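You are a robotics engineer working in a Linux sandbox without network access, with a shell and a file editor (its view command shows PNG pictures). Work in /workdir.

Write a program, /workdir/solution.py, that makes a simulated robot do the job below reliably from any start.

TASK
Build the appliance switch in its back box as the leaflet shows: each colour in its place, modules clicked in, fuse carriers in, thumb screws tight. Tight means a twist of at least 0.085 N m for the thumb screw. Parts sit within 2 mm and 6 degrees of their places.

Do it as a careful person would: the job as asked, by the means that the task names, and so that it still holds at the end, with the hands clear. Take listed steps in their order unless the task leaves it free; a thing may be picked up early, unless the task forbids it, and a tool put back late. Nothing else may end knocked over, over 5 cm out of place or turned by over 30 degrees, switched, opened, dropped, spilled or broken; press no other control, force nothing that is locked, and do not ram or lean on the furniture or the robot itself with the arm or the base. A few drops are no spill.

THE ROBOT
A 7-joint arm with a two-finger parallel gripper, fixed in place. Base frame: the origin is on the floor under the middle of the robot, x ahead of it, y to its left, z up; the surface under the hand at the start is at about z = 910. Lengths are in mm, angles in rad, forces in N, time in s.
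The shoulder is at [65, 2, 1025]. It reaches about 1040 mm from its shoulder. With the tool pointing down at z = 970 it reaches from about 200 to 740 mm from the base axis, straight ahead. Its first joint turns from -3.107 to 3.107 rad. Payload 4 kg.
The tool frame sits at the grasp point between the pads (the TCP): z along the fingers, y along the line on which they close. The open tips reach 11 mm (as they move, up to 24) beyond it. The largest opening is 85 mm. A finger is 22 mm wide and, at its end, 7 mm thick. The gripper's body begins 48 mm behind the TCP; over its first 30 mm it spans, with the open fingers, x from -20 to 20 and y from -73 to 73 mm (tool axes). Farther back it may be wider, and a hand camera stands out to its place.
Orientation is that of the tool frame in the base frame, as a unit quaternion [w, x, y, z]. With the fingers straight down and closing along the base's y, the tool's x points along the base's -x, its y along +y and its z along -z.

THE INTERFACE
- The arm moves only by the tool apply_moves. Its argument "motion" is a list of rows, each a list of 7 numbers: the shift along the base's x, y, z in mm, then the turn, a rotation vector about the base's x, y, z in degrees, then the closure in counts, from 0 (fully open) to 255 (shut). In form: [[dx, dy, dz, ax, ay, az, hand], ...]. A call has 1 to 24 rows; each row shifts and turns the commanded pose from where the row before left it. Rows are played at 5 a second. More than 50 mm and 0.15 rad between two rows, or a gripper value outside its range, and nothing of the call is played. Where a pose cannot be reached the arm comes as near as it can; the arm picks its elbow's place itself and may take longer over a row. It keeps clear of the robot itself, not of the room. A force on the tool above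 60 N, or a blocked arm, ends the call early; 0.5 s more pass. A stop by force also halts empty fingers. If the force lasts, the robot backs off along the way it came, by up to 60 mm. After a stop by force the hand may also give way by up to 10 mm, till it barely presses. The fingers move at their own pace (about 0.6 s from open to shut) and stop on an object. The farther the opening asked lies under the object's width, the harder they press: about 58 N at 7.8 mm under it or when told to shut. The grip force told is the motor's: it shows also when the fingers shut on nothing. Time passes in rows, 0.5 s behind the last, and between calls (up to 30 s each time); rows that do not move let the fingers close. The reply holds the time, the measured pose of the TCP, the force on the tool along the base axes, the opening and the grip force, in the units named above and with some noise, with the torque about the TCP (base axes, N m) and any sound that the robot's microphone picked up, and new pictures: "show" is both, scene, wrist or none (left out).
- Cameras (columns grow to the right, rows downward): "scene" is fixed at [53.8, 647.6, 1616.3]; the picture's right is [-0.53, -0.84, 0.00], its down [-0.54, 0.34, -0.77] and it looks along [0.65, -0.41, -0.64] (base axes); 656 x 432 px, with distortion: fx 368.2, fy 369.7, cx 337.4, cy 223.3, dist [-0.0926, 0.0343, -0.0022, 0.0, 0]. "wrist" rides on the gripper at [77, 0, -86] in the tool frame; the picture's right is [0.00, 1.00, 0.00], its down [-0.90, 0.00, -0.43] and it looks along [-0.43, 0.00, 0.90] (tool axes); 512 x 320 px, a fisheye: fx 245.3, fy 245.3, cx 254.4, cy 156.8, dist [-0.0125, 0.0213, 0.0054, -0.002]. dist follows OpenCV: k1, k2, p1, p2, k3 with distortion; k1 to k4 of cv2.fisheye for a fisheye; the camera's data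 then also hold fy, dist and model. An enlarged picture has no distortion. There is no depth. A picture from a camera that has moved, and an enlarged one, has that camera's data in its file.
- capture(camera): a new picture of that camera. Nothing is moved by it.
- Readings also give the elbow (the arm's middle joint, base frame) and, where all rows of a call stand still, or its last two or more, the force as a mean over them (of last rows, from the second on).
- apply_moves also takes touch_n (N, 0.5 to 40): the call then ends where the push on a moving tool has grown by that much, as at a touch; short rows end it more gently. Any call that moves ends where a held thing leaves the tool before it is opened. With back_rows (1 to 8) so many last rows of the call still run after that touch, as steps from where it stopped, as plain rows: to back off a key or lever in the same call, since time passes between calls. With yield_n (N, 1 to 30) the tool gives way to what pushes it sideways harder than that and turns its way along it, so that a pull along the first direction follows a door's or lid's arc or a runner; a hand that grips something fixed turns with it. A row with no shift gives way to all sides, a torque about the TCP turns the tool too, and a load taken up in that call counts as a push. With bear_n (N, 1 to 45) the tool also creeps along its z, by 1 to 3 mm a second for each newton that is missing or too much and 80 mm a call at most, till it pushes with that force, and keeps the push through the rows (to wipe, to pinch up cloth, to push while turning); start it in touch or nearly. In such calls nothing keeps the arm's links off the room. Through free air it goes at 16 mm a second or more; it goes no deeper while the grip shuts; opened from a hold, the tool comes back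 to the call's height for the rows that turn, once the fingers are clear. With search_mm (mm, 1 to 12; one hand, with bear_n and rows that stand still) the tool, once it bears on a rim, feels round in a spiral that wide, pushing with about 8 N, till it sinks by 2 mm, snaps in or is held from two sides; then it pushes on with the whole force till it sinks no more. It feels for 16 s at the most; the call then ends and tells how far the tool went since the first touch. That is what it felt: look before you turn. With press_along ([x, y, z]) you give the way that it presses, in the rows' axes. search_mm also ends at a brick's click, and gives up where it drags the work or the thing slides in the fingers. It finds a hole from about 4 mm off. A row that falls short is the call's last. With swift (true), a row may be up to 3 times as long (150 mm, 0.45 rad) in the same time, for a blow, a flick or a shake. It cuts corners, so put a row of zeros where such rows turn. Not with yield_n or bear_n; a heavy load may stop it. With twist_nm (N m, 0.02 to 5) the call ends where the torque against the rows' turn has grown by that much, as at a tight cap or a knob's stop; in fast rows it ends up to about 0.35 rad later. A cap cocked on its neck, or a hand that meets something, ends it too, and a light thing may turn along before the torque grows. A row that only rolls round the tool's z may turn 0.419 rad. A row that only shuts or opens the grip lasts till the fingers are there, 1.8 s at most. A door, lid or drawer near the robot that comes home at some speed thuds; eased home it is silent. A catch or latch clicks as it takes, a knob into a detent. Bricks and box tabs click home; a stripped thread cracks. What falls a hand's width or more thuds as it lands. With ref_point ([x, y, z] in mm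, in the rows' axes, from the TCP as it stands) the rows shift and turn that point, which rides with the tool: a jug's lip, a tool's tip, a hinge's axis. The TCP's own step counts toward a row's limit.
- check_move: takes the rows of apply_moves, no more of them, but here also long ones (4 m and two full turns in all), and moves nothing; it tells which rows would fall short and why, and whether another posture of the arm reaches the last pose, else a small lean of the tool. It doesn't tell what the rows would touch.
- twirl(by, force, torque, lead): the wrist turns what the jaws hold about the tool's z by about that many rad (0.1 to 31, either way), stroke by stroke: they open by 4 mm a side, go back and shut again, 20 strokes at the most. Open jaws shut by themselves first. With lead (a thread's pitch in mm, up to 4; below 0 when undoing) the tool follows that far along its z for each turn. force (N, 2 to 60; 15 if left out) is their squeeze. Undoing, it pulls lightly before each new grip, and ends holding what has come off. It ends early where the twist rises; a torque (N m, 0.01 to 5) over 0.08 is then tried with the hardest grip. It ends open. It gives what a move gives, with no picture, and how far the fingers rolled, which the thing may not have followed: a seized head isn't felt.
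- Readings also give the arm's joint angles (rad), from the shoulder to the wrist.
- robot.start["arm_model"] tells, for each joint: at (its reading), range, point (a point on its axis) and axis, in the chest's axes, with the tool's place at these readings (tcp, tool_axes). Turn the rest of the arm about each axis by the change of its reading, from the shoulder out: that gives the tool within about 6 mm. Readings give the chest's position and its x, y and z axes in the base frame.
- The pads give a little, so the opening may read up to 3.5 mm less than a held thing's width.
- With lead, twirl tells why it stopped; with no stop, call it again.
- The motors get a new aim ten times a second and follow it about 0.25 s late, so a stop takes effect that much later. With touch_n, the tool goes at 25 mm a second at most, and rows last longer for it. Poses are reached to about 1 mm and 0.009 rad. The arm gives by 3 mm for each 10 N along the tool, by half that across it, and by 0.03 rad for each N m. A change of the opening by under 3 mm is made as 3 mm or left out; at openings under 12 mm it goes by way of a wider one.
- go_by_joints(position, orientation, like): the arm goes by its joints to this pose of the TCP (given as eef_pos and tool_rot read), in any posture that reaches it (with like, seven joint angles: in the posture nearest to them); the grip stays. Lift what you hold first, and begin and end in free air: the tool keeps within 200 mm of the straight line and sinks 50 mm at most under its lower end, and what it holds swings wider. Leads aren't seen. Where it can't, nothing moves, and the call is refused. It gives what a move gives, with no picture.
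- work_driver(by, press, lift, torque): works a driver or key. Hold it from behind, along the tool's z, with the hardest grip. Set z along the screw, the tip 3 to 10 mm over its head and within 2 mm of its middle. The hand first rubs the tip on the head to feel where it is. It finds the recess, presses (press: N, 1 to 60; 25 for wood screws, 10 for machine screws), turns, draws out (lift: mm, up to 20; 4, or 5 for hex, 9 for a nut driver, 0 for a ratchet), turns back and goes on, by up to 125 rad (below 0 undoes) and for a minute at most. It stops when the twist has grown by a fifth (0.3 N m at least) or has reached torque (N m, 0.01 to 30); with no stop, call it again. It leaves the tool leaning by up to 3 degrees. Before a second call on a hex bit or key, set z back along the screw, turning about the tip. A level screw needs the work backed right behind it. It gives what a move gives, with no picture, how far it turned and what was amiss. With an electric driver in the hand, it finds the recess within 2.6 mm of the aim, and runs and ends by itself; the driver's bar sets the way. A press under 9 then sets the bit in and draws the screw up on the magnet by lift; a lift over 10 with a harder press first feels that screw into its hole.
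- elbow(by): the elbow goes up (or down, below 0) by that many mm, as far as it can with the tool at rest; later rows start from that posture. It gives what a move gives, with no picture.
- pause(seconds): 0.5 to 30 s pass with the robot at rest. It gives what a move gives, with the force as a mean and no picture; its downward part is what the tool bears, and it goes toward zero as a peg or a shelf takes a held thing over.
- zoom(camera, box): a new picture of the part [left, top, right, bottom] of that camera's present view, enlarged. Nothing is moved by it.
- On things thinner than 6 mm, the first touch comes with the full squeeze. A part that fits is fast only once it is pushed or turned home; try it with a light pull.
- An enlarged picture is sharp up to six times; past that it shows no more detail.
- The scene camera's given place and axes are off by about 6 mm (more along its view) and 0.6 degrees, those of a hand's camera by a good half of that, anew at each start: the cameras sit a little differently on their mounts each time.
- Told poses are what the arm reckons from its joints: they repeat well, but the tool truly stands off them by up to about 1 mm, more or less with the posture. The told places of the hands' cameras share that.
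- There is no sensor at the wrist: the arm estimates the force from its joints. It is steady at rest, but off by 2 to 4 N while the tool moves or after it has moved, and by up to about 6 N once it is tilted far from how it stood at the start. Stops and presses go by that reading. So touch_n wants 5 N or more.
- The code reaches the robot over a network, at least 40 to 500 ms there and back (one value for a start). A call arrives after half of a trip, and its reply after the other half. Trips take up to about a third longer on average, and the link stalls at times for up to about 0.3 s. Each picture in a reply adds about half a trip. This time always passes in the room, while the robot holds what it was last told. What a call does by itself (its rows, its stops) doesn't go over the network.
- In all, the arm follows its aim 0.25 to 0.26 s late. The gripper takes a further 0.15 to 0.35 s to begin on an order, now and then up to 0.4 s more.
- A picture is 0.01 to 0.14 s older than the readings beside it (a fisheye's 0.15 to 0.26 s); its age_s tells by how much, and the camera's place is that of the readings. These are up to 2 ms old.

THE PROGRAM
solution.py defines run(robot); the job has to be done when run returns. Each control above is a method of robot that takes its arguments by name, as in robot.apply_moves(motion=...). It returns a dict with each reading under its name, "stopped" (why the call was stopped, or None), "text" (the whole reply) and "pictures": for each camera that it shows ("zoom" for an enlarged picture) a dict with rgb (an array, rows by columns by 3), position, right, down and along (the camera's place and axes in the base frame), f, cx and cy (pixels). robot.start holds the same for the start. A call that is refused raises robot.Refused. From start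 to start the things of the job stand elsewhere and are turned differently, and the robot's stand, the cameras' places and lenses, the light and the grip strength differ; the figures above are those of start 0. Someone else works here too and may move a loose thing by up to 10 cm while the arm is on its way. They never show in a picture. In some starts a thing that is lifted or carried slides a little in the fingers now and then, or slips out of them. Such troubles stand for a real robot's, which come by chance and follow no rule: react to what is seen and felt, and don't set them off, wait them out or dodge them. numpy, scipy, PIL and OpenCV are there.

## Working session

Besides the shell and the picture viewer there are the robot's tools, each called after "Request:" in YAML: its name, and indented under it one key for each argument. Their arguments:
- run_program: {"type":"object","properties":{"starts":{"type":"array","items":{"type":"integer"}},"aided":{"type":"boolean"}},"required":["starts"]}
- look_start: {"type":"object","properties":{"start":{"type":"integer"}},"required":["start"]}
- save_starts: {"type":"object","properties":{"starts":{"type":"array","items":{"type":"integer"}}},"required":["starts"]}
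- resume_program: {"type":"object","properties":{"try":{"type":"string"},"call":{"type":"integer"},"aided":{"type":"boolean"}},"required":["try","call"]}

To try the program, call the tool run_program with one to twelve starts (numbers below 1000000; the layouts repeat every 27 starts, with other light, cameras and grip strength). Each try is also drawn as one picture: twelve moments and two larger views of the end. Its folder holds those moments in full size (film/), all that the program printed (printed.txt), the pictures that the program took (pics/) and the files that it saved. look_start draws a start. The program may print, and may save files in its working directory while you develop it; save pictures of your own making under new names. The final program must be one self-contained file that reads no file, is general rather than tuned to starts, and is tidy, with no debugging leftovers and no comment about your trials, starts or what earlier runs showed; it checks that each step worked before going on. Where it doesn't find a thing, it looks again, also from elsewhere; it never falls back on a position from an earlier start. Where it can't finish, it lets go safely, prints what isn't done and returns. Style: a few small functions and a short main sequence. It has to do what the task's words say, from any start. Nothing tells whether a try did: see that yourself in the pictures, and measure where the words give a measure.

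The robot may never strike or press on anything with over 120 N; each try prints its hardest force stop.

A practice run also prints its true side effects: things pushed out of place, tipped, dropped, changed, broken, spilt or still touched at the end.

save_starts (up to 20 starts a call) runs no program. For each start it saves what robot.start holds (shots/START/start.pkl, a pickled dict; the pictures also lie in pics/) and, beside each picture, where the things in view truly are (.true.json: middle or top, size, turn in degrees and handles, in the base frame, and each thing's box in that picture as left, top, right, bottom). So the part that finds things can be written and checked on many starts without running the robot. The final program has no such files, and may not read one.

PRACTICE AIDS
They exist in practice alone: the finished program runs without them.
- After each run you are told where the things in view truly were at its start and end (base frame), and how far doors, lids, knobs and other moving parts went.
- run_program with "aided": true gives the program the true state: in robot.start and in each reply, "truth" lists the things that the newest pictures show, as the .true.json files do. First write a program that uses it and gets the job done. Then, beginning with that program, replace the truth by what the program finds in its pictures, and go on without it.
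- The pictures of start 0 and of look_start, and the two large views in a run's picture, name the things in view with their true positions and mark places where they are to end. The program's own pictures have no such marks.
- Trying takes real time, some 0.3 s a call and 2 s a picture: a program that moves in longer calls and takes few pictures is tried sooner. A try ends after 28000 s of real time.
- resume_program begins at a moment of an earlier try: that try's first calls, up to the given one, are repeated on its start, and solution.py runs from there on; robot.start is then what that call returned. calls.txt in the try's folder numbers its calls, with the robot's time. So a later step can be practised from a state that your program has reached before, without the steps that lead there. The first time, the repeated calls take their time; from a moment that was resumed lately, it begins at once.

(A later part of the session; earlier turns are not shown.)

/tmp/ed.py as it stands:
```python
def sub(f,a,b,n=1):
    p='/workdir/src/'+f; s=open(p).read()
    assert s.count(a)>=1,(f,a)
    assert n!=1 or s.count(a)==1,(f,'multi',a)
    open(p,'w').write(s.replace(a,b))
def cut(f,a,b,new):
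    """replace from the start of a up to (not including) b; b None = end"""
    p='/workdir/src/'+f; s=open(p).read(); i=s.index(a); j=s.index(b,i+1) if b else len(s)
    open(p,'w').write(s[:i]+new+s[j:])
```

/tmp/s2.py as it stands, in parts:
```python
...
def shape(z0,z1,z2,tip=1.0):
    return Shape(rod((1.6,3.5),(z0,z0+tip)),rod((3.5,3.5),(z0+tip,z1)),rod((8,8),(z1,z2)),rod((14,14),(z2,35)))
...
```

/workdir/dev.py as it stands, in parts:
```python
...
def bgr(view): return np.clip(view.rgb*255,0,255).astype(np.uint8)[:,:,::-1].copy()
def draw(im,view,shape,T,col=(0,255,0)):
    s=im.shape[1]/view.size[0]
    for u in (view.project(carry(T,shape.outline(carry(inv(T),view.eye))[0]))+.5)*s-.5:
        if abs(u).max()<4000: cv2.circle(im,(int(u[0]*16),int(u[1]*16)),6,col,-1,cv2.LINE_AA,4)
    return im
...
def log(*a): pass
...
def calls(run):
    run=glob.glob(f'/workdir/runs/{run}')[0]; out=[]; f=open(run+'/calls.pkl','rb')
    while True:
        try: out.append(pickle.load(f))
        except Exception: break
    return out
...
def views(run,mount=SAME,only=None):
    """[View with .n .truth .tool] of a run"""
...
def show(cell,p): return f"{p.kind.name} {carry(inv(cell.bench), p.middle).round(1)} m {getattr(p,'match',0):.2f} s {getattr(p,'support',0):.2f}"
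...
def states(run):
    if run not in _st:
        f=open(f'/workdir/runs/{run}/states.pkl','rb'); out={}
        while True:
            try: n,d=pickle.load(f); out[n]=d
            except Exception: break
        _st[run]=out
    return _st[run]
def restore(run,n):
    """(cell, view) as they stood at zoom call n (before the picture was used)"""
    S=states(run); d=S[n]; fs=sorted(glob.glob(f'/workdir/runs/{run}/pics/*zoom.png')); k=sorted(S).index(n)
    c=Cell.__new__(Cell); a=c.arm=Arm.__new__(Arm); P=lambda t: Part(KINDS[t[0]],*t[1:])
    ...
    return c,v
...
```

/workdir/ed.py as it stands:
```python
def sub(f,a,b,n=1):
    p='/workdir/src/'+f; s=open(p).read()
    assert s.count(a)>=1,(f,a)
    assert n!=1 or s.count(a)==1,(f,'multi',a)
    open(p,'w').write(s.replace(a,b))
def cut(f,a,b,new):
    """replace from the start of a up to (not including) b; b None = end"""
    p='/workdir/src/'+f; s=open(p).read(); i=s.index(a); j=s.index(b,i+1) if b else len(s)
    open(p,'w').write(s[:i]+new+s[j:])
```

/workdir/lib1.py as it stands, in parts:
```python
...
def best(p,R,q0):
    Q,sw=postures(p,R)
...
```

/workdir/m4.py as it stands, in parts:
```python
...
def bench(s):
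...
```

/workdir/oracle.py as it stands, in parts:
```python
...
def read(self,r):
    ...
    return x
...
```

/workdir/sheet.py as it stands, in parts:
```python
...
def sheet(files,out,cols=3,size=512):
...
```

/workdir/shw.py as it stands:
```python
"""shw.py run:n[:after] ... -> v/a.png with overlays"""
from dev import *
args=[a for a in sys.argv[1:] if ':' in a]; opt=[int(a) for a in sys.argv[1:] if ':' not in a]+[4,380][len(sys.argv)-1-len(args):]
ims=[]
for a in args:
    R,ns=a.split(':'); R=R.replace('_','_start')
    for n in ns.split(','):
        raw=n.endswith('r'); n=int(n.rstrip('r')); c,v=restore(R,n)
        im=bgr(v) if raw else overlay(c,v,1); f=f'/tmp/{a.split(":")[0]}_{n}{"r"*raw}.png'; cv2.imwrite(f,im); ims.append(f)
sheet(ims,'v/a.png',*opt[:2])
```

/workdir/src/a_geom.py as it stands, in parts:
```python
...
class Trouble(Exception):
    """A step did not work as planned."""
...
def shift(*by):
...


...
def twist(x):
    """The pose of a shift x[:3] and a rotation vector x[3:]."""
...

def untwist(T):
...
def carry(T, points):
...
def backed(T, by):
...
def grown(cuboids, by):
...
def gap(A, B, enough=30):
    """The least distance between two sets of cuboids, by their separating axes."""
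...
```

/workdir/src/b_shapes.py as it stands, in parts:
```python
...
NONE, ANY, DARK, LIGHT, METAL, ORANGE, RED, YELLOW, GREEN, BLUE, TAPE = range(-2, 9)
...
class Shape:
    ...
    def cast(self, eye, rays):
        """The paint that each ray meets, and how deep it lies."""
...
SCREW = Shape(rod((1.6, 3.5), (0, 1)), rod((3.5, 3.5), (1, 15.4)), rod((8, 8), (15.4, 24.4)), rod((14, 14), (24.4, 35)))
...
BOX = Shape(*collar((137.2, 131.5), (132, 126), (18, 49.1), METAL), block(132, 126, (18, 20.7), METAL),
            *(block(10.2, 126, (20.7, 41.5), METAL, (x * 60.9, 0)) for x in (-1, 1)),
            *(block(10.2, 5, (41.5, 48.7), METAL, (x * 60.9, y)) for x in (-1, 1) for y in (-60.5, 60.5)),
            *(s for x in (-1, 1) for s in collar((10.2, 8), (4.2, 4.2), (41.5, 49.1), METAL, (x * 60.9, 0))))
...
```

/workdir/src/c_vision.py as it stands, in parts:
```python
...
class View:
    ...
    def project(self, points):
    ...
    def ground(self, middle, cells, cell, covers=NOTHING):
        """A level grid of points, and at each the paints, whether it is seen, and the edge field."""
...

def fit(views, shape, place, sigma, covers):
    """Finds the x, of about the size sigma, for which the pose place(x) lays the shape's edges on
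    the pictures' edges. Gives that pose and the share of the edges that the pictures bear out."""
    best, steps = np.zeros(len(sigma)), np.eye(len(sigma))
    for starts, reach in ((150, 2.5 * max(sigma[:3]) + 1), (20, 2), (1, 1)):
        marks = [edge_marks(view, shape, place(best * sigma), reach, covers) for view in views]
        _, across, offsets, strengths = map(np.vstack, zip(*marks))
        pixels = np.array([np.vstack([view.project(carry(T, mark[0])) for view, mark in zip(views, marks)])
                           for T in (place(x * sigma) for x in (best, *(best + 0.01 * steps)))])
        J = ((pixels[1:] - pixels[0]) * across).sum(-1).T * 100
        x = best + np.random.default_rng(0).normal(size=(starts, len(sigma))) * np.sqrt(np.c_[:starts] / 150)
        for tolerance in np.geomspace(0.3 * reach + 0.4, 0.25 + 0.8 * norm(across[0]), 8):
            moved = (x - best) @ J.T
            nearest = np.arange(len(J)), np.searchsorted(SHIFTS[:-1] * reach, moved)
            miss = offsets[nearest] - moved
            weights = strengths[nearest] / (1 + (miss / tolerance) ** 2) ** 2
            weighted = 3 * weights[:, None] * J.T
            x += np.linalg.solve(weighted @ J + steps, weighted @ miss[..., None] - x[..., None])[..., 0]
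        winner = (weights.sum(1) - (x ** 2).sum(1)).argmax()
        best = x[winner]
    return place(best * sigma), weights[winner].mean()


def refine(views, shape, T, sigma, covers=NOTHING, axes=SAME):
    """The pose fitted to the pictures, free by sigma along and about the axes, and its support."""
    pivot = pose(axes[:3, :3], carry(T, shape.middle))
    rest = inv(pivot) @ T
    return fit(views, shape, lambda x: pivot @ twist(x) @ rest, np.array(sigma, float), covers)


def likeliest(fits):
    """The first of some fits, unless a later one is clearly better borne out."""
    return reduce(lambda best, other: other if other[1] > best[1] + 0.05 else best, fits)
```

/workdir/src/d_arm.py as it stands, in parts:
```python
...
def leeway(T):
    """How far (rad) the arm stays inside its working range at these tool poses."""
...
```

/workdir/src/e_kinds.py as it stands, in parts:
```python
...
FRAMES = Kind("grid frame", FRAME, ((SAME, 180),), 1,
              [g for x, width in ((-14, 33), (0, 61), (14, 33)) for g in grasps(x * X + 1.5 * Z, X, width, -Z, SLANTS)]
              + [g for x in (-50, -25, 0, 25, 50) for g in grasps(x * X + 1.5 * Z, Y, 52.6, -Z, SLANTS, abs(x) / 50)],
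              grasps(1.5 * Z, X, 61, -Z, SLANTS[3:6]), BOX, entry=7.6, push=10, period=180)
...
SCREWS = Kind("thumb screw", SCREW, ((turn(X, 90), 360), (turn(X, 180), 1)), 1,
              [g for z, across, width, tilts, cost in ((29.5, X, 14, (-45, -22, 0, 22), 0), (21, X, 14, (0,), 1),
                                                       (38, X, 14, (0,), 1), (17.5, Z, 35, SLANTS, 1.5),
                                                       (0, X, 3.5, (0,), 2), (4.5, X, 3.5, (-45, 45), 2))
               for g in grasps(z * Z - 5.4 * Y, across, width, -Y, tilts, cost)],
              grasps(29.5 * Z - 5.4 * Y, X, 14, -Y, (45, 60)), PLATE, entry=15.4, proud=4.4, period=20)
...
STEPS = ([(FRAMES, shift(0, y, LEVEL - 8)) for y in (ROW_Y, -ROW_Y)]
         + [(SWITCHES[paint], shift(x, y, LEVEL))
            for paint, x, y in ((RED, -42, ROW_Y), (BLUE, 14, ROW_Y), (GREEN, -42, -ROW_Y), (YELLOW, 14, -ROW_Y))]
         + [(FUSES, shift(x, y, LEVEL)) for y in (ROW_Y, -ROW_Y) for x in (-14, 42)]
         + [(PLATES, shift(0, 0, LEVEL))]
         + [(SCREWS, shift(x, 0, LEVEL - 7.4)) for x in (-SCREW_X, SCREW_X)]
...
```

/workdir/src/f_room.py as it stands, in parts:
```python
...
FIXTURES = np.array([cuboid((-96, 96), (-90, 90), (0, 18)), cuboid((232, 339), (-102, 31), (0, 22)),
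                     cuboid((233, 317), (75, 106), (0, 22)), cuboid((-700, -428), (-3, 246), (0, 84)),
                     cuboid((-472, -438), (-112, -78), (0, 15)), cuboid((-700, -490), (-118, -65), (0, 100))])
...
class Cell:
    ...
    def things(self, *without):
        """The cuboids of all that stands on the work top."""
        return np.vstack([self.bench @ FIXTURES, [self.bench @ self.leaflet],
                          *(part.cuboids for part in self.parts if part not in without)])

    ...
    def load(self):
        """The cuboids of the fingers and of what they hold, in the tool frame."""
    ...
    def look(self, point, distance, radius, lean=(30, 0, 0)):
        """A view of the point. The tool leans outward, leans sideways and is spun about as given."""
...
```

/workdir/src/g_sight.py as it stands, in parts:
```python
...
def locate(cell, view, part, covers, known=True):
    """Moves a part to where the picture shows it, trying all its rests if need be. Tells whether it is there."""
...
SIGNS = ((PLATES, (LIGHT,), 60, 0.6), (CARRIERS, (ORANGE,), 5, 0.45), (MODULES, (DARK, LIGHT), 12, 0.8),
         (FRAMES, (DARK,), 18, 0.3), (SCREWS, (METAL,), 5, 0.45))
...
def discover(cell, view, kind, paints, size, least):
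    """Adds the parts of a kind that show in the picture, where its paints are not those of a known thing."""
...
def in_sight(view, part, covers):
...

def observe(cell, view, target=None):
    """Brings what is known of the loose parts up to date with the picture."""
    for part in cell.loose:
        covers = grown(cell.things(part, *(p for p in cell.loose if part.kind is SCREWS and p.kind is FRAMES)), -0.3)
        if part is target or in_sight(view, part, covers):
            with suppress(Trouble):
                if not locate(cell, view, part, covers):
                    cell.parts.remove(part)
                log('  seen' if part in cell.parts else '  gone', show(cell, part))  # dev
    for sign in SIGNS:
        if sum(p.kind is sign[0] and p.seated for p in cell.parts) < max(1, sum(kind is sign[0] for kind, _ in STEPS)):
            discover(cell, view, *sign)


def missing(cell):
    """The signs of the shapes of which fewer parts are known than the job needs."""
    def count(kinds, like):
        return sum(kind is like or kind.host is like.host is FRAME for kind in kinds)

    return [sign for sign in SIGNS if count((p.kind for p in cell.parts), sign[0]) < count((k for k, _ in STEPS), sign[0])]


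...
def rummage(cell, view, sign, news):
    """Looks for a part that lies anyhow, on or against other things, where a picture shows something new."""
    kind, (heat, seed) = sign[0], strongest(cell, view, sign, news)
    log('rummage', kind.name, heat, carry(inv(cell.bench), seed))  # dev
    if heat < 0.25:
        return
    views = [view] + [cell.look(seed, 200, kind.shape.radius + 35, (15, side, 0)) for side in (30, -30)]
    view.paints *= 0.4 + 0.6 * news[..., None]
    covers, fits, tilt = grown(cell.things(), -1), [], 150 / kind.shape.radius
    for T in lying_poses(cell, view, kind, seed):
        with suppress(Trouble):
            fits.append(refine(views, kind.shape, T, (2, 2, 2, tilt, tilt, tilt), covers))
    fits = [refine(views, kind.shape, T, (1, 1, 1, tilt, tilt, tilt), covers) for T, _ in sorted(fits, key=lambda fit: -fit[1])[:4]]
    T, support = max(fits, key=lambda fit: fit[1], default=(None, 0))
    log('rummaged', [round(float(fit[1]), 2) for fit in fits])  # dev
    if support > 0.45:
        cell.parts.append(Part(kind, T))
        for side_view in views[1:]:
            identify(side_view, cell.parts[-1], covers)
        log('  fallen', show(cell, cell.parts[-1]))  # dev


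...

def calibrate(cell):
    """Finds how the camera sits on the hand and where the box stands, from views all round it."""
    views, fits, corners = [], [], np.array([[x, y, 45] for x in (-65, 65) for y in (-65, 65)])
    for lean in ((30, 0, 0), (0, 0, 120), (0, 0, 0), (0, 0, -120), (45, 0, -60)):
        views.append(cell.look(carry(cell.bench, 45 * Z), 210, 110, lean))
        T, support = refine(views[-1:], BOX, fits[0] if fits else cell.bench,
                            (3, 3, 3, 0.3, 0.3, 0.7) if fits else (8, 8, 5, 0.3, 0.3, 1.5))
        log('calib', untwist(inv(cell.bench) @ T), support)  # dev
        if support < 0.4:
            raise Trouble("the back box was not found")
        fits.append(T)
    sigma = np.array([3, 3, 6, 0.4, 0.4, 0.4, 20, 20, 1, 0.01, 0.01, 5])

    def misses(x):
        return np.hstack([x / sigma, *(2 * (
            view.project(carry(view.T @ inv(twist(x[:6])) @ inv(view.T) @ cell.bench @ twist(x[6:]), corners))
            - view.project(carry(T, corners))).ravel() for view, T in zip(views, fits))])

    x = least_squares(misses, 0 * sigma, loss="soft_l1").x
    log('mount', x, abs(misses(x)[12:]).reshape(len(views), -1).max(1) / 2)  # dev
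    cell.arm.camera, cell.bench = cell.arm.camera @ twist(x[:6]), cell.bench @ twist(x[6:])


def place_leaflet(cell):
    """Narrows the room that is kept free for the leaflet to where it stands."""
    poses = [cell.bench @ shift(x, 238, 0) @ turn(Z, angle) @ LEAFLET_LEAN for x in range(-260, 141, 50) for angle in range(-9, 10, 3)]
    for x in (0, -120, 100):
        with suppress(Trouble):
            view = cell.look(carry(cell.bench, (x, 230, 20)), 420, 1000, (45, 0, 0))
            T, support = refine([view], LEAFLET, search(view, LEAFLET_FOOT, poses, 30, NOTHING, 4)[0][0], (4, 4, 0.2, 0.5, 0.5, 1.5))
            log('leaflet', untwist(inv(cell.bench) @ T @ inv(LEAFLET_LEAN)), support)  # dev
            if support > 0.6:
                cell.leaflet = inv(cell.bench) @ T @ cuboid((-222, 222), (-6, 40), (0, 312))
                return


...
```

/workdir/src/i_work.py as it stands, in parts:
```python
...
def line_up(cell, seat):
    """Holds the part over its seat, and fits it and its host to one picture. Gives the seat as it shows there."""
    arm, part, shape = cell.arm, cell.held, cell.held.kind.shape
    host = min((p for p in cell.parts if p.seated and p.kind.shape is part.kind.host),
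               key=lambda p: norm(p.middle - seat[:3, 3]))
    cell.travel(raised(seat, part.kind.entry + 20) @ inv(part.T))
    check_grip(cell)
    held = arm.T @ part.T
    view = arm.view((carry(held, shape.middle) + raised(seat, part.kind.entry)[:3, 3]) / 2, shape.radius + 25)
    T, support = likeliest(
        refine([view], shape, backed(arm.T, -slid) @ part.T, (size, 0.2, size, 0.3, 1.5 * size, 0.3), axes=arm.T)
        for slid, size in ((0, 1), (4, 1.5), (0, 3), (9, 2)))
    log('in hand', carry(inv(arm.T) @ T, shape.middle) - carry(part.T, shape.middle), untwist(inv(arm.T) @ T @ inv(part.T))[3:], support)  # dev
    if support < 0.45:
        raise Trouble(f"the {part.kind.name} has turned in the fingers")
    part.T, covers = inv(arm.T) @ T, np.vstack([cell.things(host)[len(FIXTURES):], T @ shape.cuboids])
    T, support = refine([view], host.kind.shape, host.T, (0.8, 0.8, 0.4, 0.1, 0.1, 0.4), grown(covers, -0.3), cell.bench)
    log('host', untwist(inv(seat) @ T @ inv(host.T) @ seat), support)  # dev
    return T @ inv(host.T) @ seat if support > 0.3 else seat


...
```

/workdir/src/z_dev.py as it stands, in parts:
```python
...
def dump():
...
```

```bash
cd /workdir; for s in 0 1 2 4 5 6 7 11 12 13; do echo "== $s"; grep -E "TROUBLE|fallen" runs/019_start$s/log.txt | cut -c1-110 | sed 's/the move was stopped: stopped in row//; s/; the command.*//' | awk '{k=$0; sub(/^[^]]*]/,"",k); if(k!=l) print; l=k}' | head -8; done; grep -E "lookout|calib|mount" runs/019_start9/log.txt | cut -c1-130
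```

```text
== 0
[408 1005s] TROUBLE the thumb screw slipped out of the fingers 
[417 1017s] TROUBLE there is no way to take the thumb screw 
== 1
[63 134s] TROUBLE the grid frame slipped out of the fingers 
[507 1433s] TROUBLE  5: the held thing left the tool
== 2
[259 554s] TROUBLE the fuse module could not be gripped 
[272 582s] TROUBLE the fuse module is not where it was 
[521 1301s] TROUBLE  7: the held thing left the tool
== 4
[159 344s] TROUBLE something lies over the green switch 
== 5
[58 129s] TROUBLE the thumb screw is not where it was 
[92 204s] TROUBLE  23: the held thing left the tool
[99 214s]   fallen grid frame [  2.1 -29.7  53.4] up [0. 0. 1.] m 0.00 s 0.00  | grid f err [ 0.1  0.1 -0.3]
[134 301s] TROUBLE  7: the held thing left the tool
[198 440s] TROUBLE something lies over the blue switch 
== 6
[413 845s] TROUBLE the thumb screw does not go in 
== 7
== 11
[180 346s] TROUBLE  8: the held thing left the tool
[211 396s] TROUBLE no blue switch was found 
== 12
[508 1366s] TROUBLE the thumb screw does not get tight 
[514 1375s] TROUBLE the thumb screw does not stand in its hole 
[543 1423s] TROUBLE no thumb screw was found 
== 13
[427 1015s] TROUBLE  17: the held thing left the tool
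[454 1050s] TROUBLE the thumb screw slipped out of the fingers 
[4 7s] lookout 0 [586.5  -12.25 910.     0.     0.   -90.  ] 0.69
[6 11s] calib [-5.61 -4.28  6.94  0.27  0.08 -0.38] 0.76
[8 15s] calib [-7.14 -8.07  4.23 -0.07 -0.36 -0.54] 0.47
[10 20s] calib [-5.28 -1.68  3.63  0.24 -0.1  -0.4 ] 0.78
[12 24s] calib [-6.06 -7.    3.46  0.31 -0.19 -0.48] 0.34
[14 30s] lookout -40 [ 231.5 -444.   910.    -0.    -0.  -133. ] 0.17
[17 49s] lookout 40 [348.7 198.4 910.    0.    0.  -89. ] 0.19
[19 54s] lookout -20 [591.95 -12.94 910.    -0.    -0.   -92.  ] 0.66
[21 57s] calib [-5.27 -9.84  6.36  0.2  -0.01  1.5 ] 0.77
[23 61s] calib [ -6.98 -13.58   5.11  -0.06  -0.81   1.55] 0.47
[25 66s] calib [-5.92 -7.14  3.74  0.31 -0.1   1.61] 0.78
[27 70s] calib [ -6.65 -12.61   3.68   0.26  -0.05   1.6 ] 0.35
[29 74s] lookout 20 [592.76 -27.47 910.    -0.    -0.   -91.  ] 0.37
[31 78s] lookout -65 [  90.45 -642.3   910.      0.      0.    163.  ] 0.21
[34 87s] lookout 65 [225.63 276.77 910.     0.     0.   -37.  ] 0.16
```

```bash
cd /workdir && cat > /tmp/t6.py <<'E'
from dev import *
R='019_start9'; fs=[]
for n in (8,12):
    c,v=restore(R,n); T=c.bench@twist([-5.6,-4.3,4.5,.2,0,-.4])
    T1,s=refine([v],BOX,T,(3,3,3,.3,.3,.7)); print(untwist(inv(c.bench)@T1),s)
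    im=bgr(v); cv2.imwrite(f'/tmp/r{n}.png',im); cv2.imwrite(f'/tmp/o{n}.png',draw(im,v,BOX,T1)); fs+=[f'/tmp/r{n}.png',f'/tmp/o{n}.png']
sheet(fs,'v/a.png',4,400)
E
./rx /tmp/t6.py; for s in 0 1 2 4 5 6 7 11 12 13; do grep -E "calib" runs/019_start$s/log.txt | awk '{printf "%s ",$NF}'; grep mount runs/019_start$s/log.txt | cut -c1-170; done
```

```text
[-7.14 -8.08  4.23 -0.09 -0.37 -0.54] 0.47132767762233296
[-6.05 -7.01  3.46  0.29 -0.2  -0.49] 0.3407511739001441
0.76 0.63 0.73 0.61 0.69 [15 32s] mount [-1.26  2.29 -1.25 -0.24 -0.1  -0.1  -3.89 -3.53  0.53  0.   -0.    0.1 ] [0.53 0.46 0.49 0.53 0.42]
0.79 0.65 0.76 0.64 0.72 [15 33s] mount [ 1.88  1.04 -8.16  0.32  0.15  0.03  4.55  0.53  1.1   0.   -0.   -0.03] [0.44 0.5  0.58 0.97 0.87]
0.78 0.67 0.73 0.67 0.71 [15 36s] mount [ 0.83  0.7   1.16  0.27  0.    0.07  0.27 -1.23  0.6   0.   -0.   -0.17] [0.62 0.41 0.52 0.81 0.33]
0.78 0.69 0.6 0.66 0.71 [14 30s] mount [-2.47  2.8  -2.76  0.02 -0.2  -0.11 -2.8  -2.38  0.21  0.   -0.   -0.07] [0.98 0.48 0.61 1.38 1.21]
0.77 0.65 0.78 0.64 0.7 [14 31s] mount [-0.6  -3.21 -0.19 -0.24 -0.18  0.14 -3.42  0.25  0.3   0.    0.   -0.08] [0.88 0.41 0.93 0.38 0.38]
0.76 0.6 0.75 0.62 0.66 [14 29s] mount [ 0.05 -0.77  4.25  0.15  0.18 -0.22 -3.91 -1.41  0.15  0.   -0.    0.05] [0.75 1.28 1.13 1.15 0.6 ]
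0.8 0.73 0.7 0.66 0.69 [14 29s] mount [-0.01 -0.79  9.04 -0.18 -0.16  0.41 -1.29  4.71  0.71  0.   -0.   -0.19] [0.82 0.3  0.42 1.01 0.44]
0.76 0.55 0.8 0.68 0.75 [15 30s] mount [-2.88  1.38  2.37  0.1  -0.47 -0.07 -9.52 -3.31  0.03 -0.    0.   -0.56] [0.87 8.87 1.65 1.13 1.18]
0.75 0.63 0.73 0.61 0.72 [15 35s] mount [-1.28  1.    5.41 -0.16  0.22 -0.18 -2.1  -1.94  0.73  0.   -0.    0.16] [0.84 0.51 0.82 1.62 0.51]
0.74 0.51 0.78 0.34 0.75 0.44 0.77 0.63 0.69 [24 53s] mount [ 2.28  1.38 -4.29  0.33  0.4  -0.02  5.27 -7.44  0.87 -0.    0.    0.74] [0.91 8.34 2.28 4.58 1.71]
```

View /workdir/v/a.png

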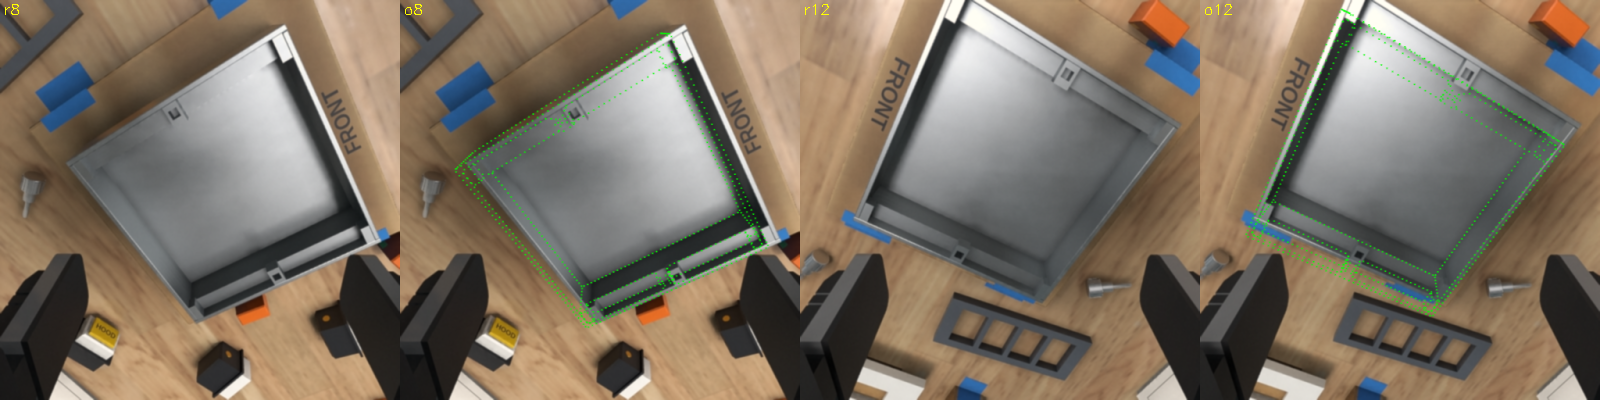

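```bash
cd /workdir && python3 - <<'E'
from ed import *
sub('g_sight.py','''        T, support = refine(views[-1:], BOX, fits[0] if fits else cell.bench,
                            (3, 3, 3, 0.3, 0.3, 0.7) if fits else (8, 8, 5, 0.3, 0.3, 1.5))
''','''        starts = [(fits[0] if fits else cell.bench) @ shift(x, y, 0) for x, y in product((-9, 0, 9), repeat=2)]
        T, support = best(refine(views[-1:], BOX, T, (4, 4, 4, 0.3, 0.3, 1.2)) for T in starts)
''')
sub('c_vision.py','def likeliest(','''def best(fits):
    return max(fits, key=lambda fit: fit[1], default=(None, 0))


def likeliest(''')
sub('c_vision.py','reduce(lambda best, other: other if other[1] > best[1] + 0.05 else best, fits)','reduce(lambda first, other: other if other[1] > first[1] + 0.05 else first, fits)')
s=open('src/c_vision.py').read()
i=s.index('def fit('); j=s.index('def refine(')
s=s[:i]+s[i:j].replace('best','found')+s[j:]; open('src/c_vision.py','w').write(s)
sub('g_sight.py','max(fits, key=lambda fit: fit[1], default=(None, 0))','best(fits)')
E
cat > /tmp/t7.py <<'E'
from dev import *
import dev
G=dev.__dict__
for R in sorted(glob.glob('runs/01[89]_start*')):
    R=R[5:]; S=sorted(states(R))
    if R=='019_start9': continue
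    c,_=restore(R,S[1]); it=iter(S[1:6]); c.look=lambda *a: restore(R,next(it))[1]; O=[]
    G['log']=lambda *a: O.append(round(float(a[2]),2) if a[0]=='calib' else (a[1][:3].round(1),a[2].round(1)))
    try: calibrate(c)
    except Exception as e: O.append(repr(e))
    print(R,*O)
E
./rx /tmp/t7.py 2>&1 | cut -c1-200 | sed 's/array//g'
```

```text
018_start1 0.79 0.66 0.76 0.65 0.73 (([ 1.7,  1. , -8.1]), ([0.5, 0.3, 0.3, 1.3, 0.8]))
018_start2 0.78 0.67 0.73 0.67 0.71 (([1.2, 0.3, 1.7]), ([0.9, 0.3, 0.6, 1. , 0.6]))
018_start5 0.77 0.64 0.78 0.64 0.69 (([-0.6, -3.2, -0.2]), ([0.4, 0.8, 0.7, 1. , 1.2]))
018_start8 0.74 0.65 0.8 0.67 0.72 (([-3.1,  0. , -0.2]), ([0.5, 0.3, 0.6, 0.6, 0.4]))
019_start0 0.76 0.63 0.73 0.62 0.69 (([-1.4,  2.2, -1.2]), ([0.5, 0.4, 0.5, 0.6, 0.5]))
019_start1 0.79 0.65 0.75 0.64 0.72 (([ 1.9,  1. , -8.2]), ([0.4, 0.5, 0.6, 1. , 0.9]))
019_start11 0.76 0.66 0.8 0.71 0.75 (([-3.1,  0.4,  2.1]), ([0.9, 0.8, 0.9, 1.4, 0.6]))
019_start12 0.76 0.63 0.73 0.63 0.73 (([-1.3,  1.1,  5.4]), ([0.7, 0.3, 0.9, 0.6, 0.5]))
019_start13 0.74 0.64 0.78 0.63 0.53 (([ 3.9, -0.2, -3.9]), ([0.3, 0.7, 0.5, 0.5, 1.9]))
019_start2 0.78 0.67 0.73 0.67 0.71 (([0.8, 0.7, 1.2]), ([0.6, 0.4, 0.5, 0.8, 0.3]))
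019_start4 0.78 0.7 0.63 0.65 0.71 (([-2.7,  3. , -3.4]), ([0.6, 0.5, 5.9, 1.2, 1.5]))
019_start5 0.77 0.65 0.78 0.64 0.7 (([-0.6, -3.2, -0.2]), ([0.9, 0.4, 0.9, 0.4, 0.4]))
019_start6 0.76 0.6 0.75 0.62 0.67 (([ 0.1, -0.8,  4.3]), ([0.8, 1.3, 1.1, 1.1, 0.6]))
019_start7 0.8 0.73 0.7 0.66 0.69 (([-0. , -0.8,  9. ]), ([0.8, 0.3, 0.4, 1. , 0.4]))
```

```bash
cd /workdir && for x in "4 150 162" "5 186 200"; do set -- $x; awk -F'[][ ]' -v a=$2 -v b=$3 '$2>=a && $2<=b' runs/019_start$1/log.txt | grep -v "\]    \." | grep -vE "seen (fuse|yellow|red)" | cut -c1-170 | tail -7; done; echo; awk -F'[][ ]' '$2>=400 && $2<=418' runs/019_start0/log.txt | cut -c1-190 | grep -vE "seen (fuse|yellow|red|face)" | head -32
```

```text
[151 325s] bore 8.64
[152 328s] pushed -1.46 [-0.18 -1.73  1.46  0.88 -0.5  -0.22] True
[153 330s] off middle [-0.33  1.72 -0.95]
[157 339s] stands blue switch [-1.2   1.61  1.2  -0.99  1.21 -0.7 ] 0.65
[157 339s] plan green switch [(0, 46, 3.1), (101, 46, 1.2), (101, 42, 1.3), (67, 42, 1.7), (67, 1, 1.2), (1, 1, 2.3)] 776
[159 344s]   seen green switch [-153.1   77.4   12. ] up [1.  0.  0.1] m 0.72 s 0.71 (0.52, 163) | green  err [-1.3 -0.4 -0.7]
[159 344s] TROUBLE something lies over the green switch 
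[191 427s] pushed -0.85 [ 0.09 -1.6   0.85  0.86 -0.16 -0.38] True
[192 429s] off middle [-0.09  0.79 -0.71]
[196 436s] stands red switch [ 0.09  0.36  0.75 -0.24  0.61  0.31] 0.74
[196 436s] plan blue switch [(0, 219, 4.0), (4, 219, 2.7), (4, 42, 1.3), (47, 42, 1.8), (47, 1, 1.2), (1, 1, 2.3)] 896
[198 440s]   seen blue switch [-130.6   79.3   12.3] up [ 1.  -0.   0.1] m 0.70 s 0.81 (0.91, 104) | blue s err [ 0.3  0.7 -0.4]
[198 440s] TROUBLE something lies over the blue switch 
[199 443s] plan blue switch [(0, 221, 4.3), (29, 221, 2.7), (29, 39, 1.7), (19, 39, 1.3), (19, 1, 1.2), (1, 1, 2.3)] 891

[400 991s]    . ('apply_moves', {}, 4) [477.8, 159.5, 1071.9] F [0.6, -0.5, -1.5] op 0.0 q3 0.07 
[401 992s]    . ('apply_moves', {}, 5) [510.2, 146.7, 1111.6] F [0.9, 0.0, -0.4] op 85.1 q3 0.16 
[402 992s] plan thumb screw [(0, 0, 3.3), (15, 0, 2.6)] 125
[403 998s]    . ('apply_moves', {}, 24) [583.7, -211.7, 978.1] F [-1.3, 0.7, 0.9] op 26.9 q3 0.02 
[404 998s]   seen thumb screw [281.4 160.    7.1] up [ 0.  1. -0.] m 0.41 s 0.68  | thumb  err [ 160.5 -341.5  -52.4]
[405 1000s]    . ('apply_moves', {}, 2) [596.2, -206.2, 964.3] F [-1.5, -0.2, 1.2] op 18.9 q3 0.01 
[406 1002s]    . ('apply_moves', {'touch_n': 7}, 2) [619.6, -192.0, 936.2] F [-1.7, 0.2, 2.1] op 18.9 q3 -0.02 
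[406 1002s] take thumb screw 14 left 0.94 [-0.75 -0.49  0.26 -0.07 -0.08  0.08]
[407 1003s]    . ('apply_moves', {}, 1) [619.6, -192.1, 936.5] F [-1.7, 0.8, 1.7] op 14.0 q3 -0.02 
[408 1005s]    . ('apply_moves', {}, 5) [620.1, -192.3, 982.9] F [-1.4, 0.3, 1.0] op 4.8 q3 0.01 
[408 1005s] TROUBLE the thumb screw slipped out of the fingers 
[409 1005s]    . ('apply_moves', {}, 5) [620.1, -192.6, 982.6] F [-1.3, 0.1, 0.9] op 5.3 q3 0.01 
[410 1008s]    . ('apply_moves', {}, 12) [489.0, -36.4, 988.5] F [-1.1, -0.3, 0.7] op 85.1 q3 0.1 
[412 1010s]    . ('apply_moves', {}, 3) [489.1, -36.4, 988.6] F [-1.2, -0.4, 0.9] op 85.1 q3 0.1 
[414 1014s]    . ('apply_moves', {}, 12) [480.5, -1.7, 998.7] F [0.2, 1.1, 0.8] op 85.1 q3 0.34 
[416 1017s]    . ('apply_moves', {}, 8) [465.1, -21.2, 989.1] F [0.7, 0.7, 0.5] op 85.1 q3 -0.13 
[417 1017s] TROUBLE there is no way to take the thumb screw 
[418 1020s]    . ('apply_moves', {}, 5) [465.4, -21.0, 1050.7] F [0.1, 0.4, -0.2] op 85.1 q3 -0.11 
```

```bash
cd /workdir && python3 - <<'E'
from ed import *
cut('g_sight.py','def calibrate(','def place_leaflet','''def calibrate(cell):
    """Finds how the camera sits on the hand and where the box stands, from views all round it."""
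    views, fits, corners = [], [], np.array([[x, y, 45] for x in (-65, 65) for y in (-65, 65)])
    for lean in ((30, 0, 0), (0, 0, 120), (0, 0, 0), (0, 0, -120), (45, 0, -60)):
        views.append(cell.look(carry(cell.bench, 45 * Z), 210, 110, lean))
        starts = [(fits[0][0] if fits else cell.bench) @ shift(x, y, 0) for x, y in product((-9, 0, 9), repeat=2)]
        fits.append(best(refine(views[-1:], BOX, T, (4, 4, 4, 0.3, 0.3, 1.2)) for T in starts))
    sigma = np.array([3, 3, 6, 0.4, 0.4, 0.4, 20, 20, 1, 0.01, 0.01, 5])

    def apparent(view, x):
        return view.T @ inv(twist(x[:6])) @ inv(view.T) @ cell.bench @ twist(x[6:])

    def misses(x):
        pixels = [view.project(carry(apparent(view, x), corners)) - view.project(carry(T, corners))
                  for view, (T, _) in zip(views, fits)]
        return np.r_[x / sigma, 2 * np.ravel(pixels)]

    for _ in range(2):
        x = least_squares(misses, 0 * sigma, loss="soft_l1").x
        log('mount', x, abs(misses(x)[12:]).reshape(len(views), -1).max(1) / 2, np.array([f[1] for f in fits]))  # dev
        fits = [refine([view], BOX, apparent(view, x), (1, 1, 1, 0.2, 0.2, 0.3)) for view in views]
    if np.median([support for _, support in fits]) < 0.5:
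        raise Trouble("that is not the back box")
    cell.arm.camera, cell.bench = cell.arm.camera @ twist(x[:6]), cell.bench @ twist(x[6:])


''')
s=open('/tmp/t7.py').read().replace("O.append(round(float(a[2]),2) if a[0]=='calib' else (a[1][:3].round(1),a[2].round(1)))","O.append((a[1][:3].round(1),round(float(a[2].max()),1),round(float(a[3].min()),2)))")
open('/tmp/t7.py','w').write(s)
E
./rx /tmp/t7.py 2>&1 | cut -c1-200 | sed 's/array//g' | grep -E "start(4|13|6|11|1) "; cat > /tmp/t8.py <<'E'
from dev import *
for R,n,xy in (('019_start4',159,(-153,77)),('019_start5',198,(-130,79))):
    c,v=restore(R,n); observe(c,v); p=min(c.loose,key=lambda p:norm(carry(inv(c.bench),p.middle)[:2]-xy))
    print([(q.kind.name,carry(inv(c.bench),q.middle).round(),q.sure,round(gap(p.cuboids,q.cuboids),1)) for q in c.parts if q is not p and gap(p.cuboids,q.cuboids)<20],leeway(backed(c.arm.T,-60)))
E
./rx /tmp/t8.py; python3 shw.py 019_4:159 019_5:198 019_0:414,416 019_11:182,184,186 019_12:505 4 400 2>&1 | tail -1; python3 -c "
from dev import *
print(sorted(states('019_start11'))[30:60],sorted(states('019_start12'))[60:80])"
```

```text
018_start1 (([ 1.7,  1. , -8.1]), 1.3, 0.65) (([ 1.7,  1.1, -8.1]), 1.0, 0.64)
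019_start1 (([ 1.9,  1. , -8.2]), 1.0, 0.64) (([ 1.9,  1.2, -8.2]), 0.8, 0.64)
019_start11 (([-3.1,  0.4,  2.1]), 1.4, 0.66) (([-2.9,  0.4,  2.1]), 1.0, 0.66)
019_start13 (([ 3.9, -0.2, -3.9]), 1.9, 0.53) (([ 3.8, -0.5, -4. ]), 1.0, 0.53)
019_start4 (([-2.7,  3. , -3.4]), 5.9, 0.63) (([-2.4,  2.8, -2.8]), 1.4, 0.6)
019_start6 (([ 0.1, -0.8,  4.3]), 1.3, 0.6) (([-0. , -0.7,  4.3]), 1.3, 0.6)
[('thumb screw', array([-163.,   87.,    7.]), np.True_, np.float64(-8.7))] 0.6839786783230084
[('thumb screw', array([-128.,   68.,    7.]), np.True_, np.float64(-9.6))] 0.6569465735254502
KeyError: 414
[85, 87, 97, 103, 111, 113, 123, 135, 141, 150, 152, 164, 175, 183, 185, 187, 189, 191, 193, 195, 197, 199, 201, 203, 205, 207, 209, 211, 214, 216] [297, 307, 314, 323, 325, 337, 348, 354, 363, 365, 376, 387, 394, 403, 405, 411, 421, 423, 434, 440]
```

```bash
cd /workdir && python3 - <<'E'
from ed import *
sub('f_room.py','''        return np.vstack([self.bench @ FIXTURES, [self.bench @ self.leaflet],''','''        return np.vstack([[self.bench @ self.leaflet], self.bench @ FIXTURES,''')
sub('i_work.py','cell.things(host)[len(FIXTURES):]','cell.things(host)[1 + len(FIXTURES):]')
cut('g_sight.py','def observe(','def missing','''def covers_for(cell, part):
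    """What may hide a part. A screw shows on a grid frame and through its windows."""
    return grown(cell.things(part, *(p for p in cell.loose if part.kind is SCREWS and p.kind is FRAMES)), -0.3)


def observe(cell, view, target=None):
    """Brings what is known of the loose parts up to date with the picture."""
    for part in cell.loose:
        if part is target or in_sight(view, part, covers_for(cell, part)):
            with suppress(Trouble):
                if not locate(cell, view, part, covers_for(cell, part)):
                    cell.parts.remove(part)
                log('  seen' if part in cell.parts else '  gone', show(cell, part))  # dev
    for sign in SIGNS:
        if sum(p.kind is sign[0] and p.seated for p in cell.parts) < max(1, sum(kind is sign[0] for kind, _ in STEPS)):
            discover(cell, view, *sign)
    for part in sorted(cell.loose, key=lambda part: part.kind.shape.radius):
        if gap(part.cuboids, covers_for(cell, part)[1:]) < -5:  # it can't be inside another thing
            cell.parts.remove(part)
            log('  inside', show(cell, part))  # dev


''')
E
python3 -c "
from dev import *
print([n for n in sorted(states('019_start0')) if 400<n<425],[n for n in sorted(states('019_start12')) if 440<n<530])"; python3 shw.py 019_0:411,413,415 019_11:183,187,191,193,211 4 400 2>&1 | tail -1;  awk -F'[][ ]' '$2>=180 && $2<=216' runs/019_start11/log.txt | grep -E "rummag|blue|TROUBLE" | cut -c1-150 | head
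```

```text
[402, 404, 411, 413, 415, 417, 420, 422, 424] [464, 466, 477, 483, 517, 519, 521, 523, 525, 527, 529]
[180 346s] TROUBLE the move was stopped: stopped in row 8: the held thing left the tool; the commanded pose is now the measured one 
[183 351s] rummage module 0.02 [42.14 11.63 29.89]
[207 390s] rummage module 1.0 [-192.51   -3.35    6.49]
[211 396s] rummaged []
[211 396s] TROUBLE no blue switch was found 
[214 404s] rummage module 0.03 [32.73 -4.78 29.75]
```

View /workdir/v/a.png

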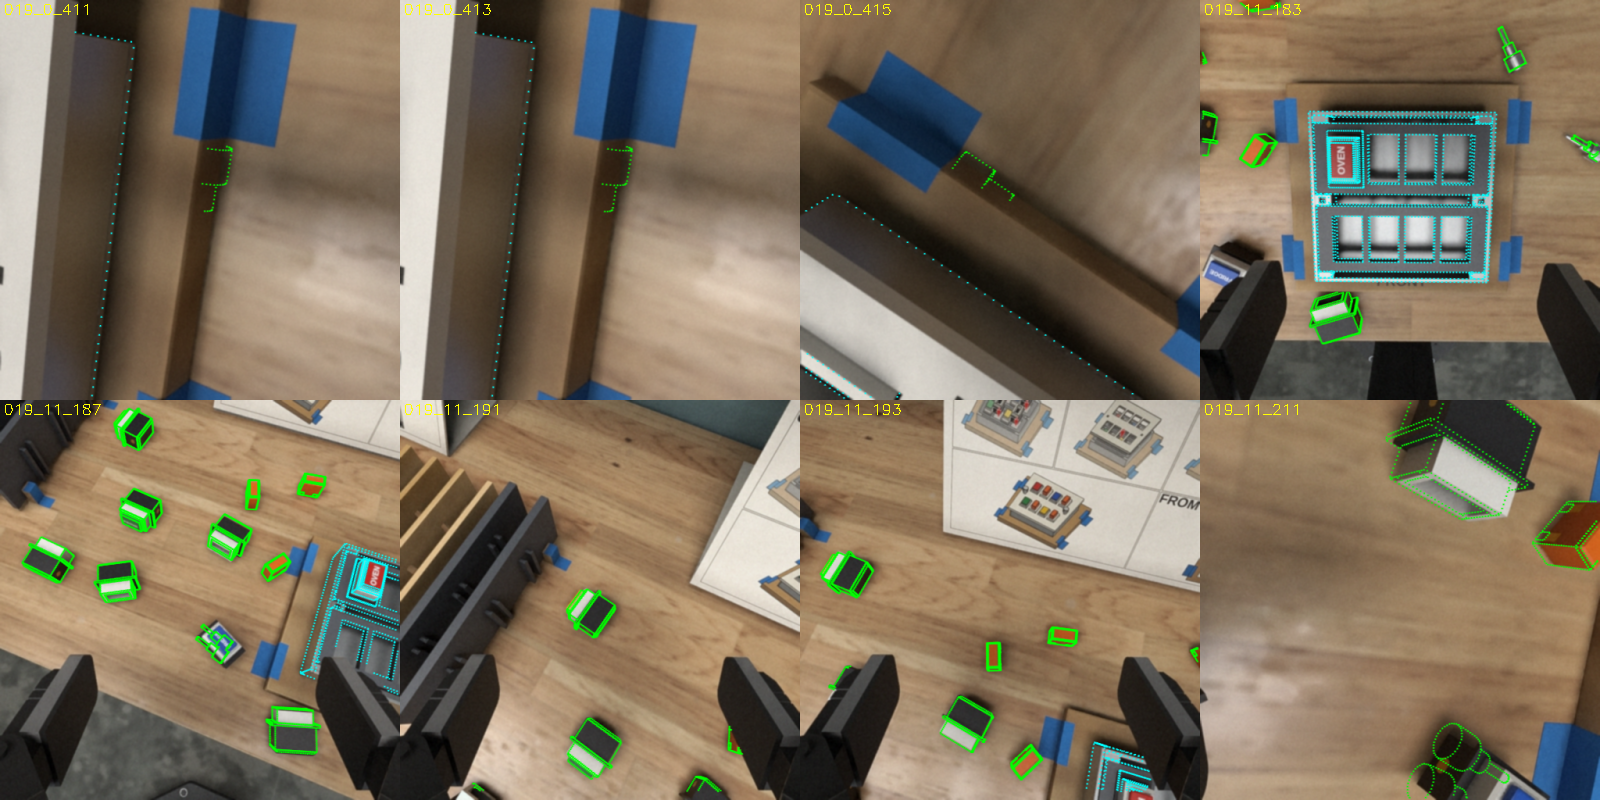

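```bash
cd /workdir && cat > /tmp/t9.py <<'E'
from dev import *
import dev,re
G=dev.__dict__
def feats(v,p,covers):
    grid,f=v.ground(p.middle,32,0.9,covers); rays=(grid-v.eye).reshape(-1,3)@p.T[:3,:3]
    m=np.float32(SCREW.cast(carry(inv(p.T),v.eye),rays)[0].reshape(grid.shape[:2])!=NONE)
    ring=cv2.dilate(m,np.ones((11,11)))-cv2.dilate(m,np.ones((5,5))); core=m; seen=f[...,-3]
    w=lambda k,l:(k*f[...,l]).sum()/((k*seen).sum()+1e-3)
    return w(core,METAL),w(ring,METAL),w(core,DARK),(m*seen).sum()/m.sum()
out=[]
for R in sys.argv[1:]:
    S=states(R); C={n:r for n,_,_,r in calls(R)}
    for n in sorted(S):
        if S[n]['held'] or n<16 or not S[n]['parts']: continue
        if n>70 and not any(t[0]=='thumb screw' and not t[2] for t in S[n]['parts']): continue
        if n>70 and n%3: continue
        c,v=restore(R,n)
        for p in c.parts: p.support=None
        observe(c,v)
        for p in c.loose:
            if p.kind is SCREWS and p.support is not None:
                u=v.project(p.middle); k=v.f/norm(p.middle-v.eye)*50
                out.append((R,n,carry(inv(c.bench),p.middle),norm(p.middle-v.eye),p.match,p.support,*feats(v,p,covers_for(c,p)),cv2.resize(cv2.getRectSubPix(bgr(v),(int(k),int(k)),tuple(map(float,u))),(64,64),interpolation=cv2.INTER_AREA)))
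pickle.dump(out,open(f'/tmp/sc_{sys.argv[1]}.pkl','wb')); print(len(out))
E
(timeout 570 ./rx /tmp/t9.py 019_start0 019_start1 019_start4 019_start5 018_start8 019_start7 & timeout 570 ./rx /tmp/t9.py 019_start11 019_start12 019_start13 019_start2 019_start6; wait)
cat > /tmp/t10.py <<'E'
from dev import *
D=sum((pickle.load(open(f,'rb')) for f in glob.glob('/tmp/sc_*.pkl')),[])
D.sort(key=lambda d:d[6]-d[7]); T=[]
for d in D[:120]:
    t=np.vstack([d[-1],np.zeros((22,64,3),np.uint8)]); f=lambda x:f'{int(100*x)}'
    cv2.putText(t,f'{f(d[6])} {f(d[7])} {f(d[9])}',(0,73),0,.33,(0,255,255),1); cv2.putText(t,f'{f(d[4])} {f(d[5])} {d[3]:.0f}',(0,84),0,.33,(255,255,255),1); T.append(t)
while len(T)%24: T.append(0*T[0])
cv2.imwrite('v/a.png',np.vstack([np.hstack(T[i:i+24]) for i in range(0,len(T),24)])); print(len(D))
E
./rx /tmp/t10.py
```

```text
Traceback (most recent call last):
  File "<string>", line 1, in <module>
    import sys; sys.argv=['']+sys.argv[1:]; exec(open('/tmp/t9.py').read())
                                            ~~~~^^^^^^^^^^^^^^^^^^^^^^^^^^^
  File "<string>", line 19, in <module>
  File "/workdir/src/g_sight.py", line 143, in observe
    log('  inside', show(cell, part))  # dev
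                    ~~~~^^^^^^^^^^^^
  File "/workdir/dev.py", line 86, in show
    def show(cell,p): return f"{p.kind.name} {carry(inv(cell.bench), p.middle).round(1)} m {getattr(p,'match',0):.2f} s {getattr(p,'support',0):.2f}"
                                                                                                                        ^^^^^^^^^^^^^^^^^^^^^^^^^^^^
TypeError: unsupported format string passed to NoneType.__format__
Traceback (most recent call last):
  File "<string>", line 1, in <module>
    import sys; sys.argv=['']+sys.argv[1:]; exec(open('/tmp/t9.py').read())
                                            ~~~~^^^^^^^^^^^^^^^^^^^^^^^^^^^
  File "<string>", line 19, in <module>
  File "/workdir/src/g_sight.py", line 143, in observe
    log('  inside', show(cell, part))  # dev
                    ~~~~^^^^^^^^^^^^
  File "/workdir/dev.py", line 86, in show
    def show(cell,p): return f"{p.kind.name} {carry(inv(cell.bench), p.middle).round(1)} m {getattr(p,'match',0):.2f} s {getattr(p,'support',0):.2f}"
                                                                                                                        ^^^^^^^^^^^^^^^^^^^^^^^^^^^^
TypeError: unsupported format string passed to NoneType.__format__
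Traceback (most recent call last):
  File "<string>", line 1, in <module>
    import sys; sys.argv=['']+sys.argv[1:]; exec(open('/tmp/t10.py').read())
                                            ~~~~^^^^^^^^^^^^^^^^^^^^^^^^^^^^
  File "<string>", line 8, in <module>
ValueError: need at least one array to concatenate
```

View /workdir/v/a.png

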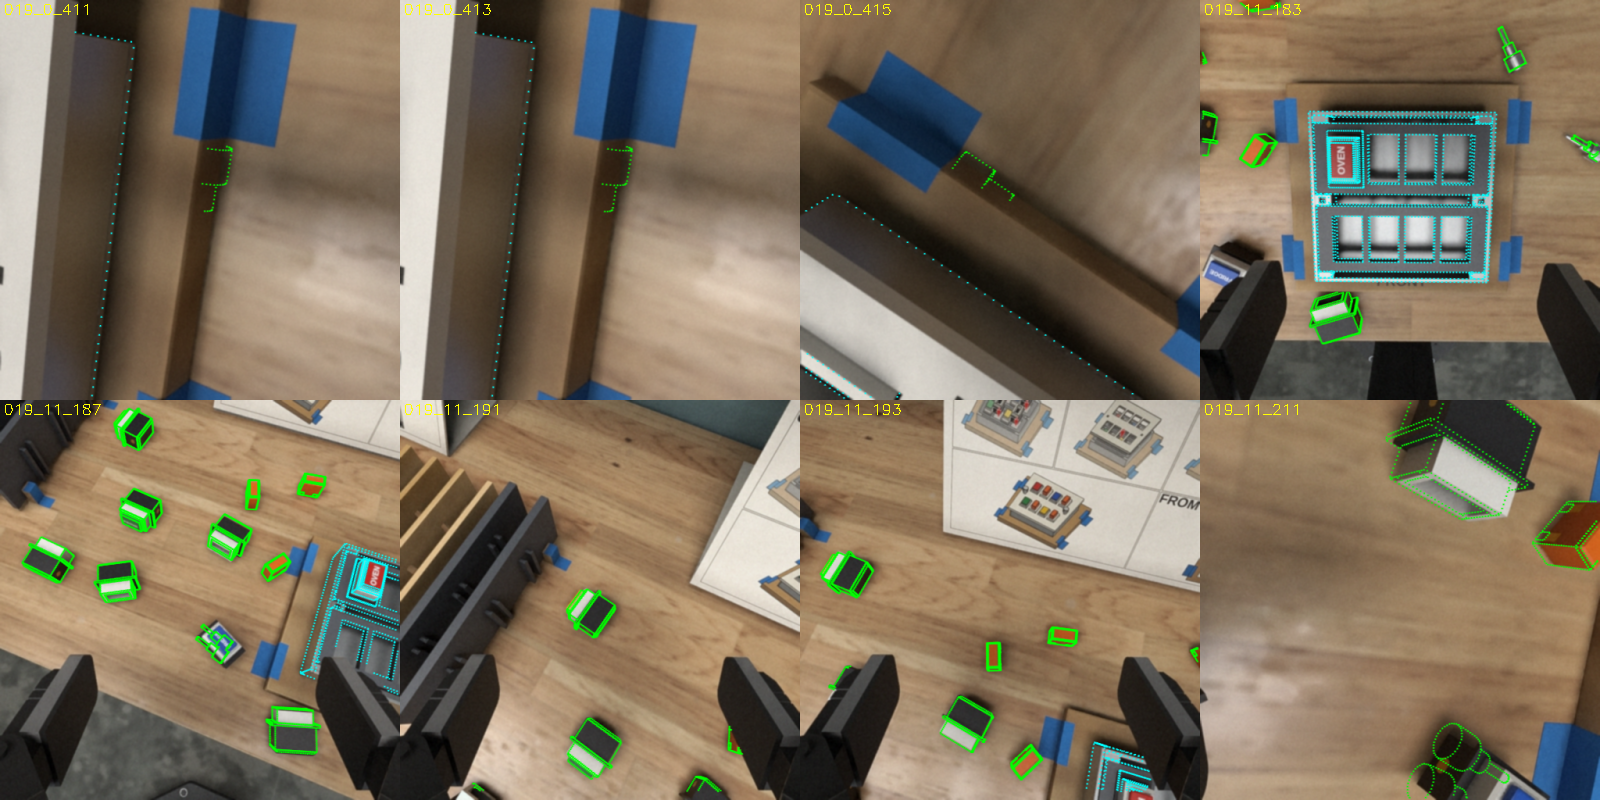

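```bash
cd /workdir && sed -i 's/p.support=None/p.support=-1/; s/p.support is not None/p.support>=0/' /tmp/t9.py; (timeout 570 ./rx /tmp/t9.py 019_start0 019_start1 019_start4 019_start5 018_start8 019_start7 & timeout 570 ./rx /tmp/t9.py 019_start11 019_start12 019_start13 019_start2 019_start6; wait) 2>&1 | tail -4; ./rx /tmp/t10.py 2>&1 | tail -1
```

```text
170
178
348
```

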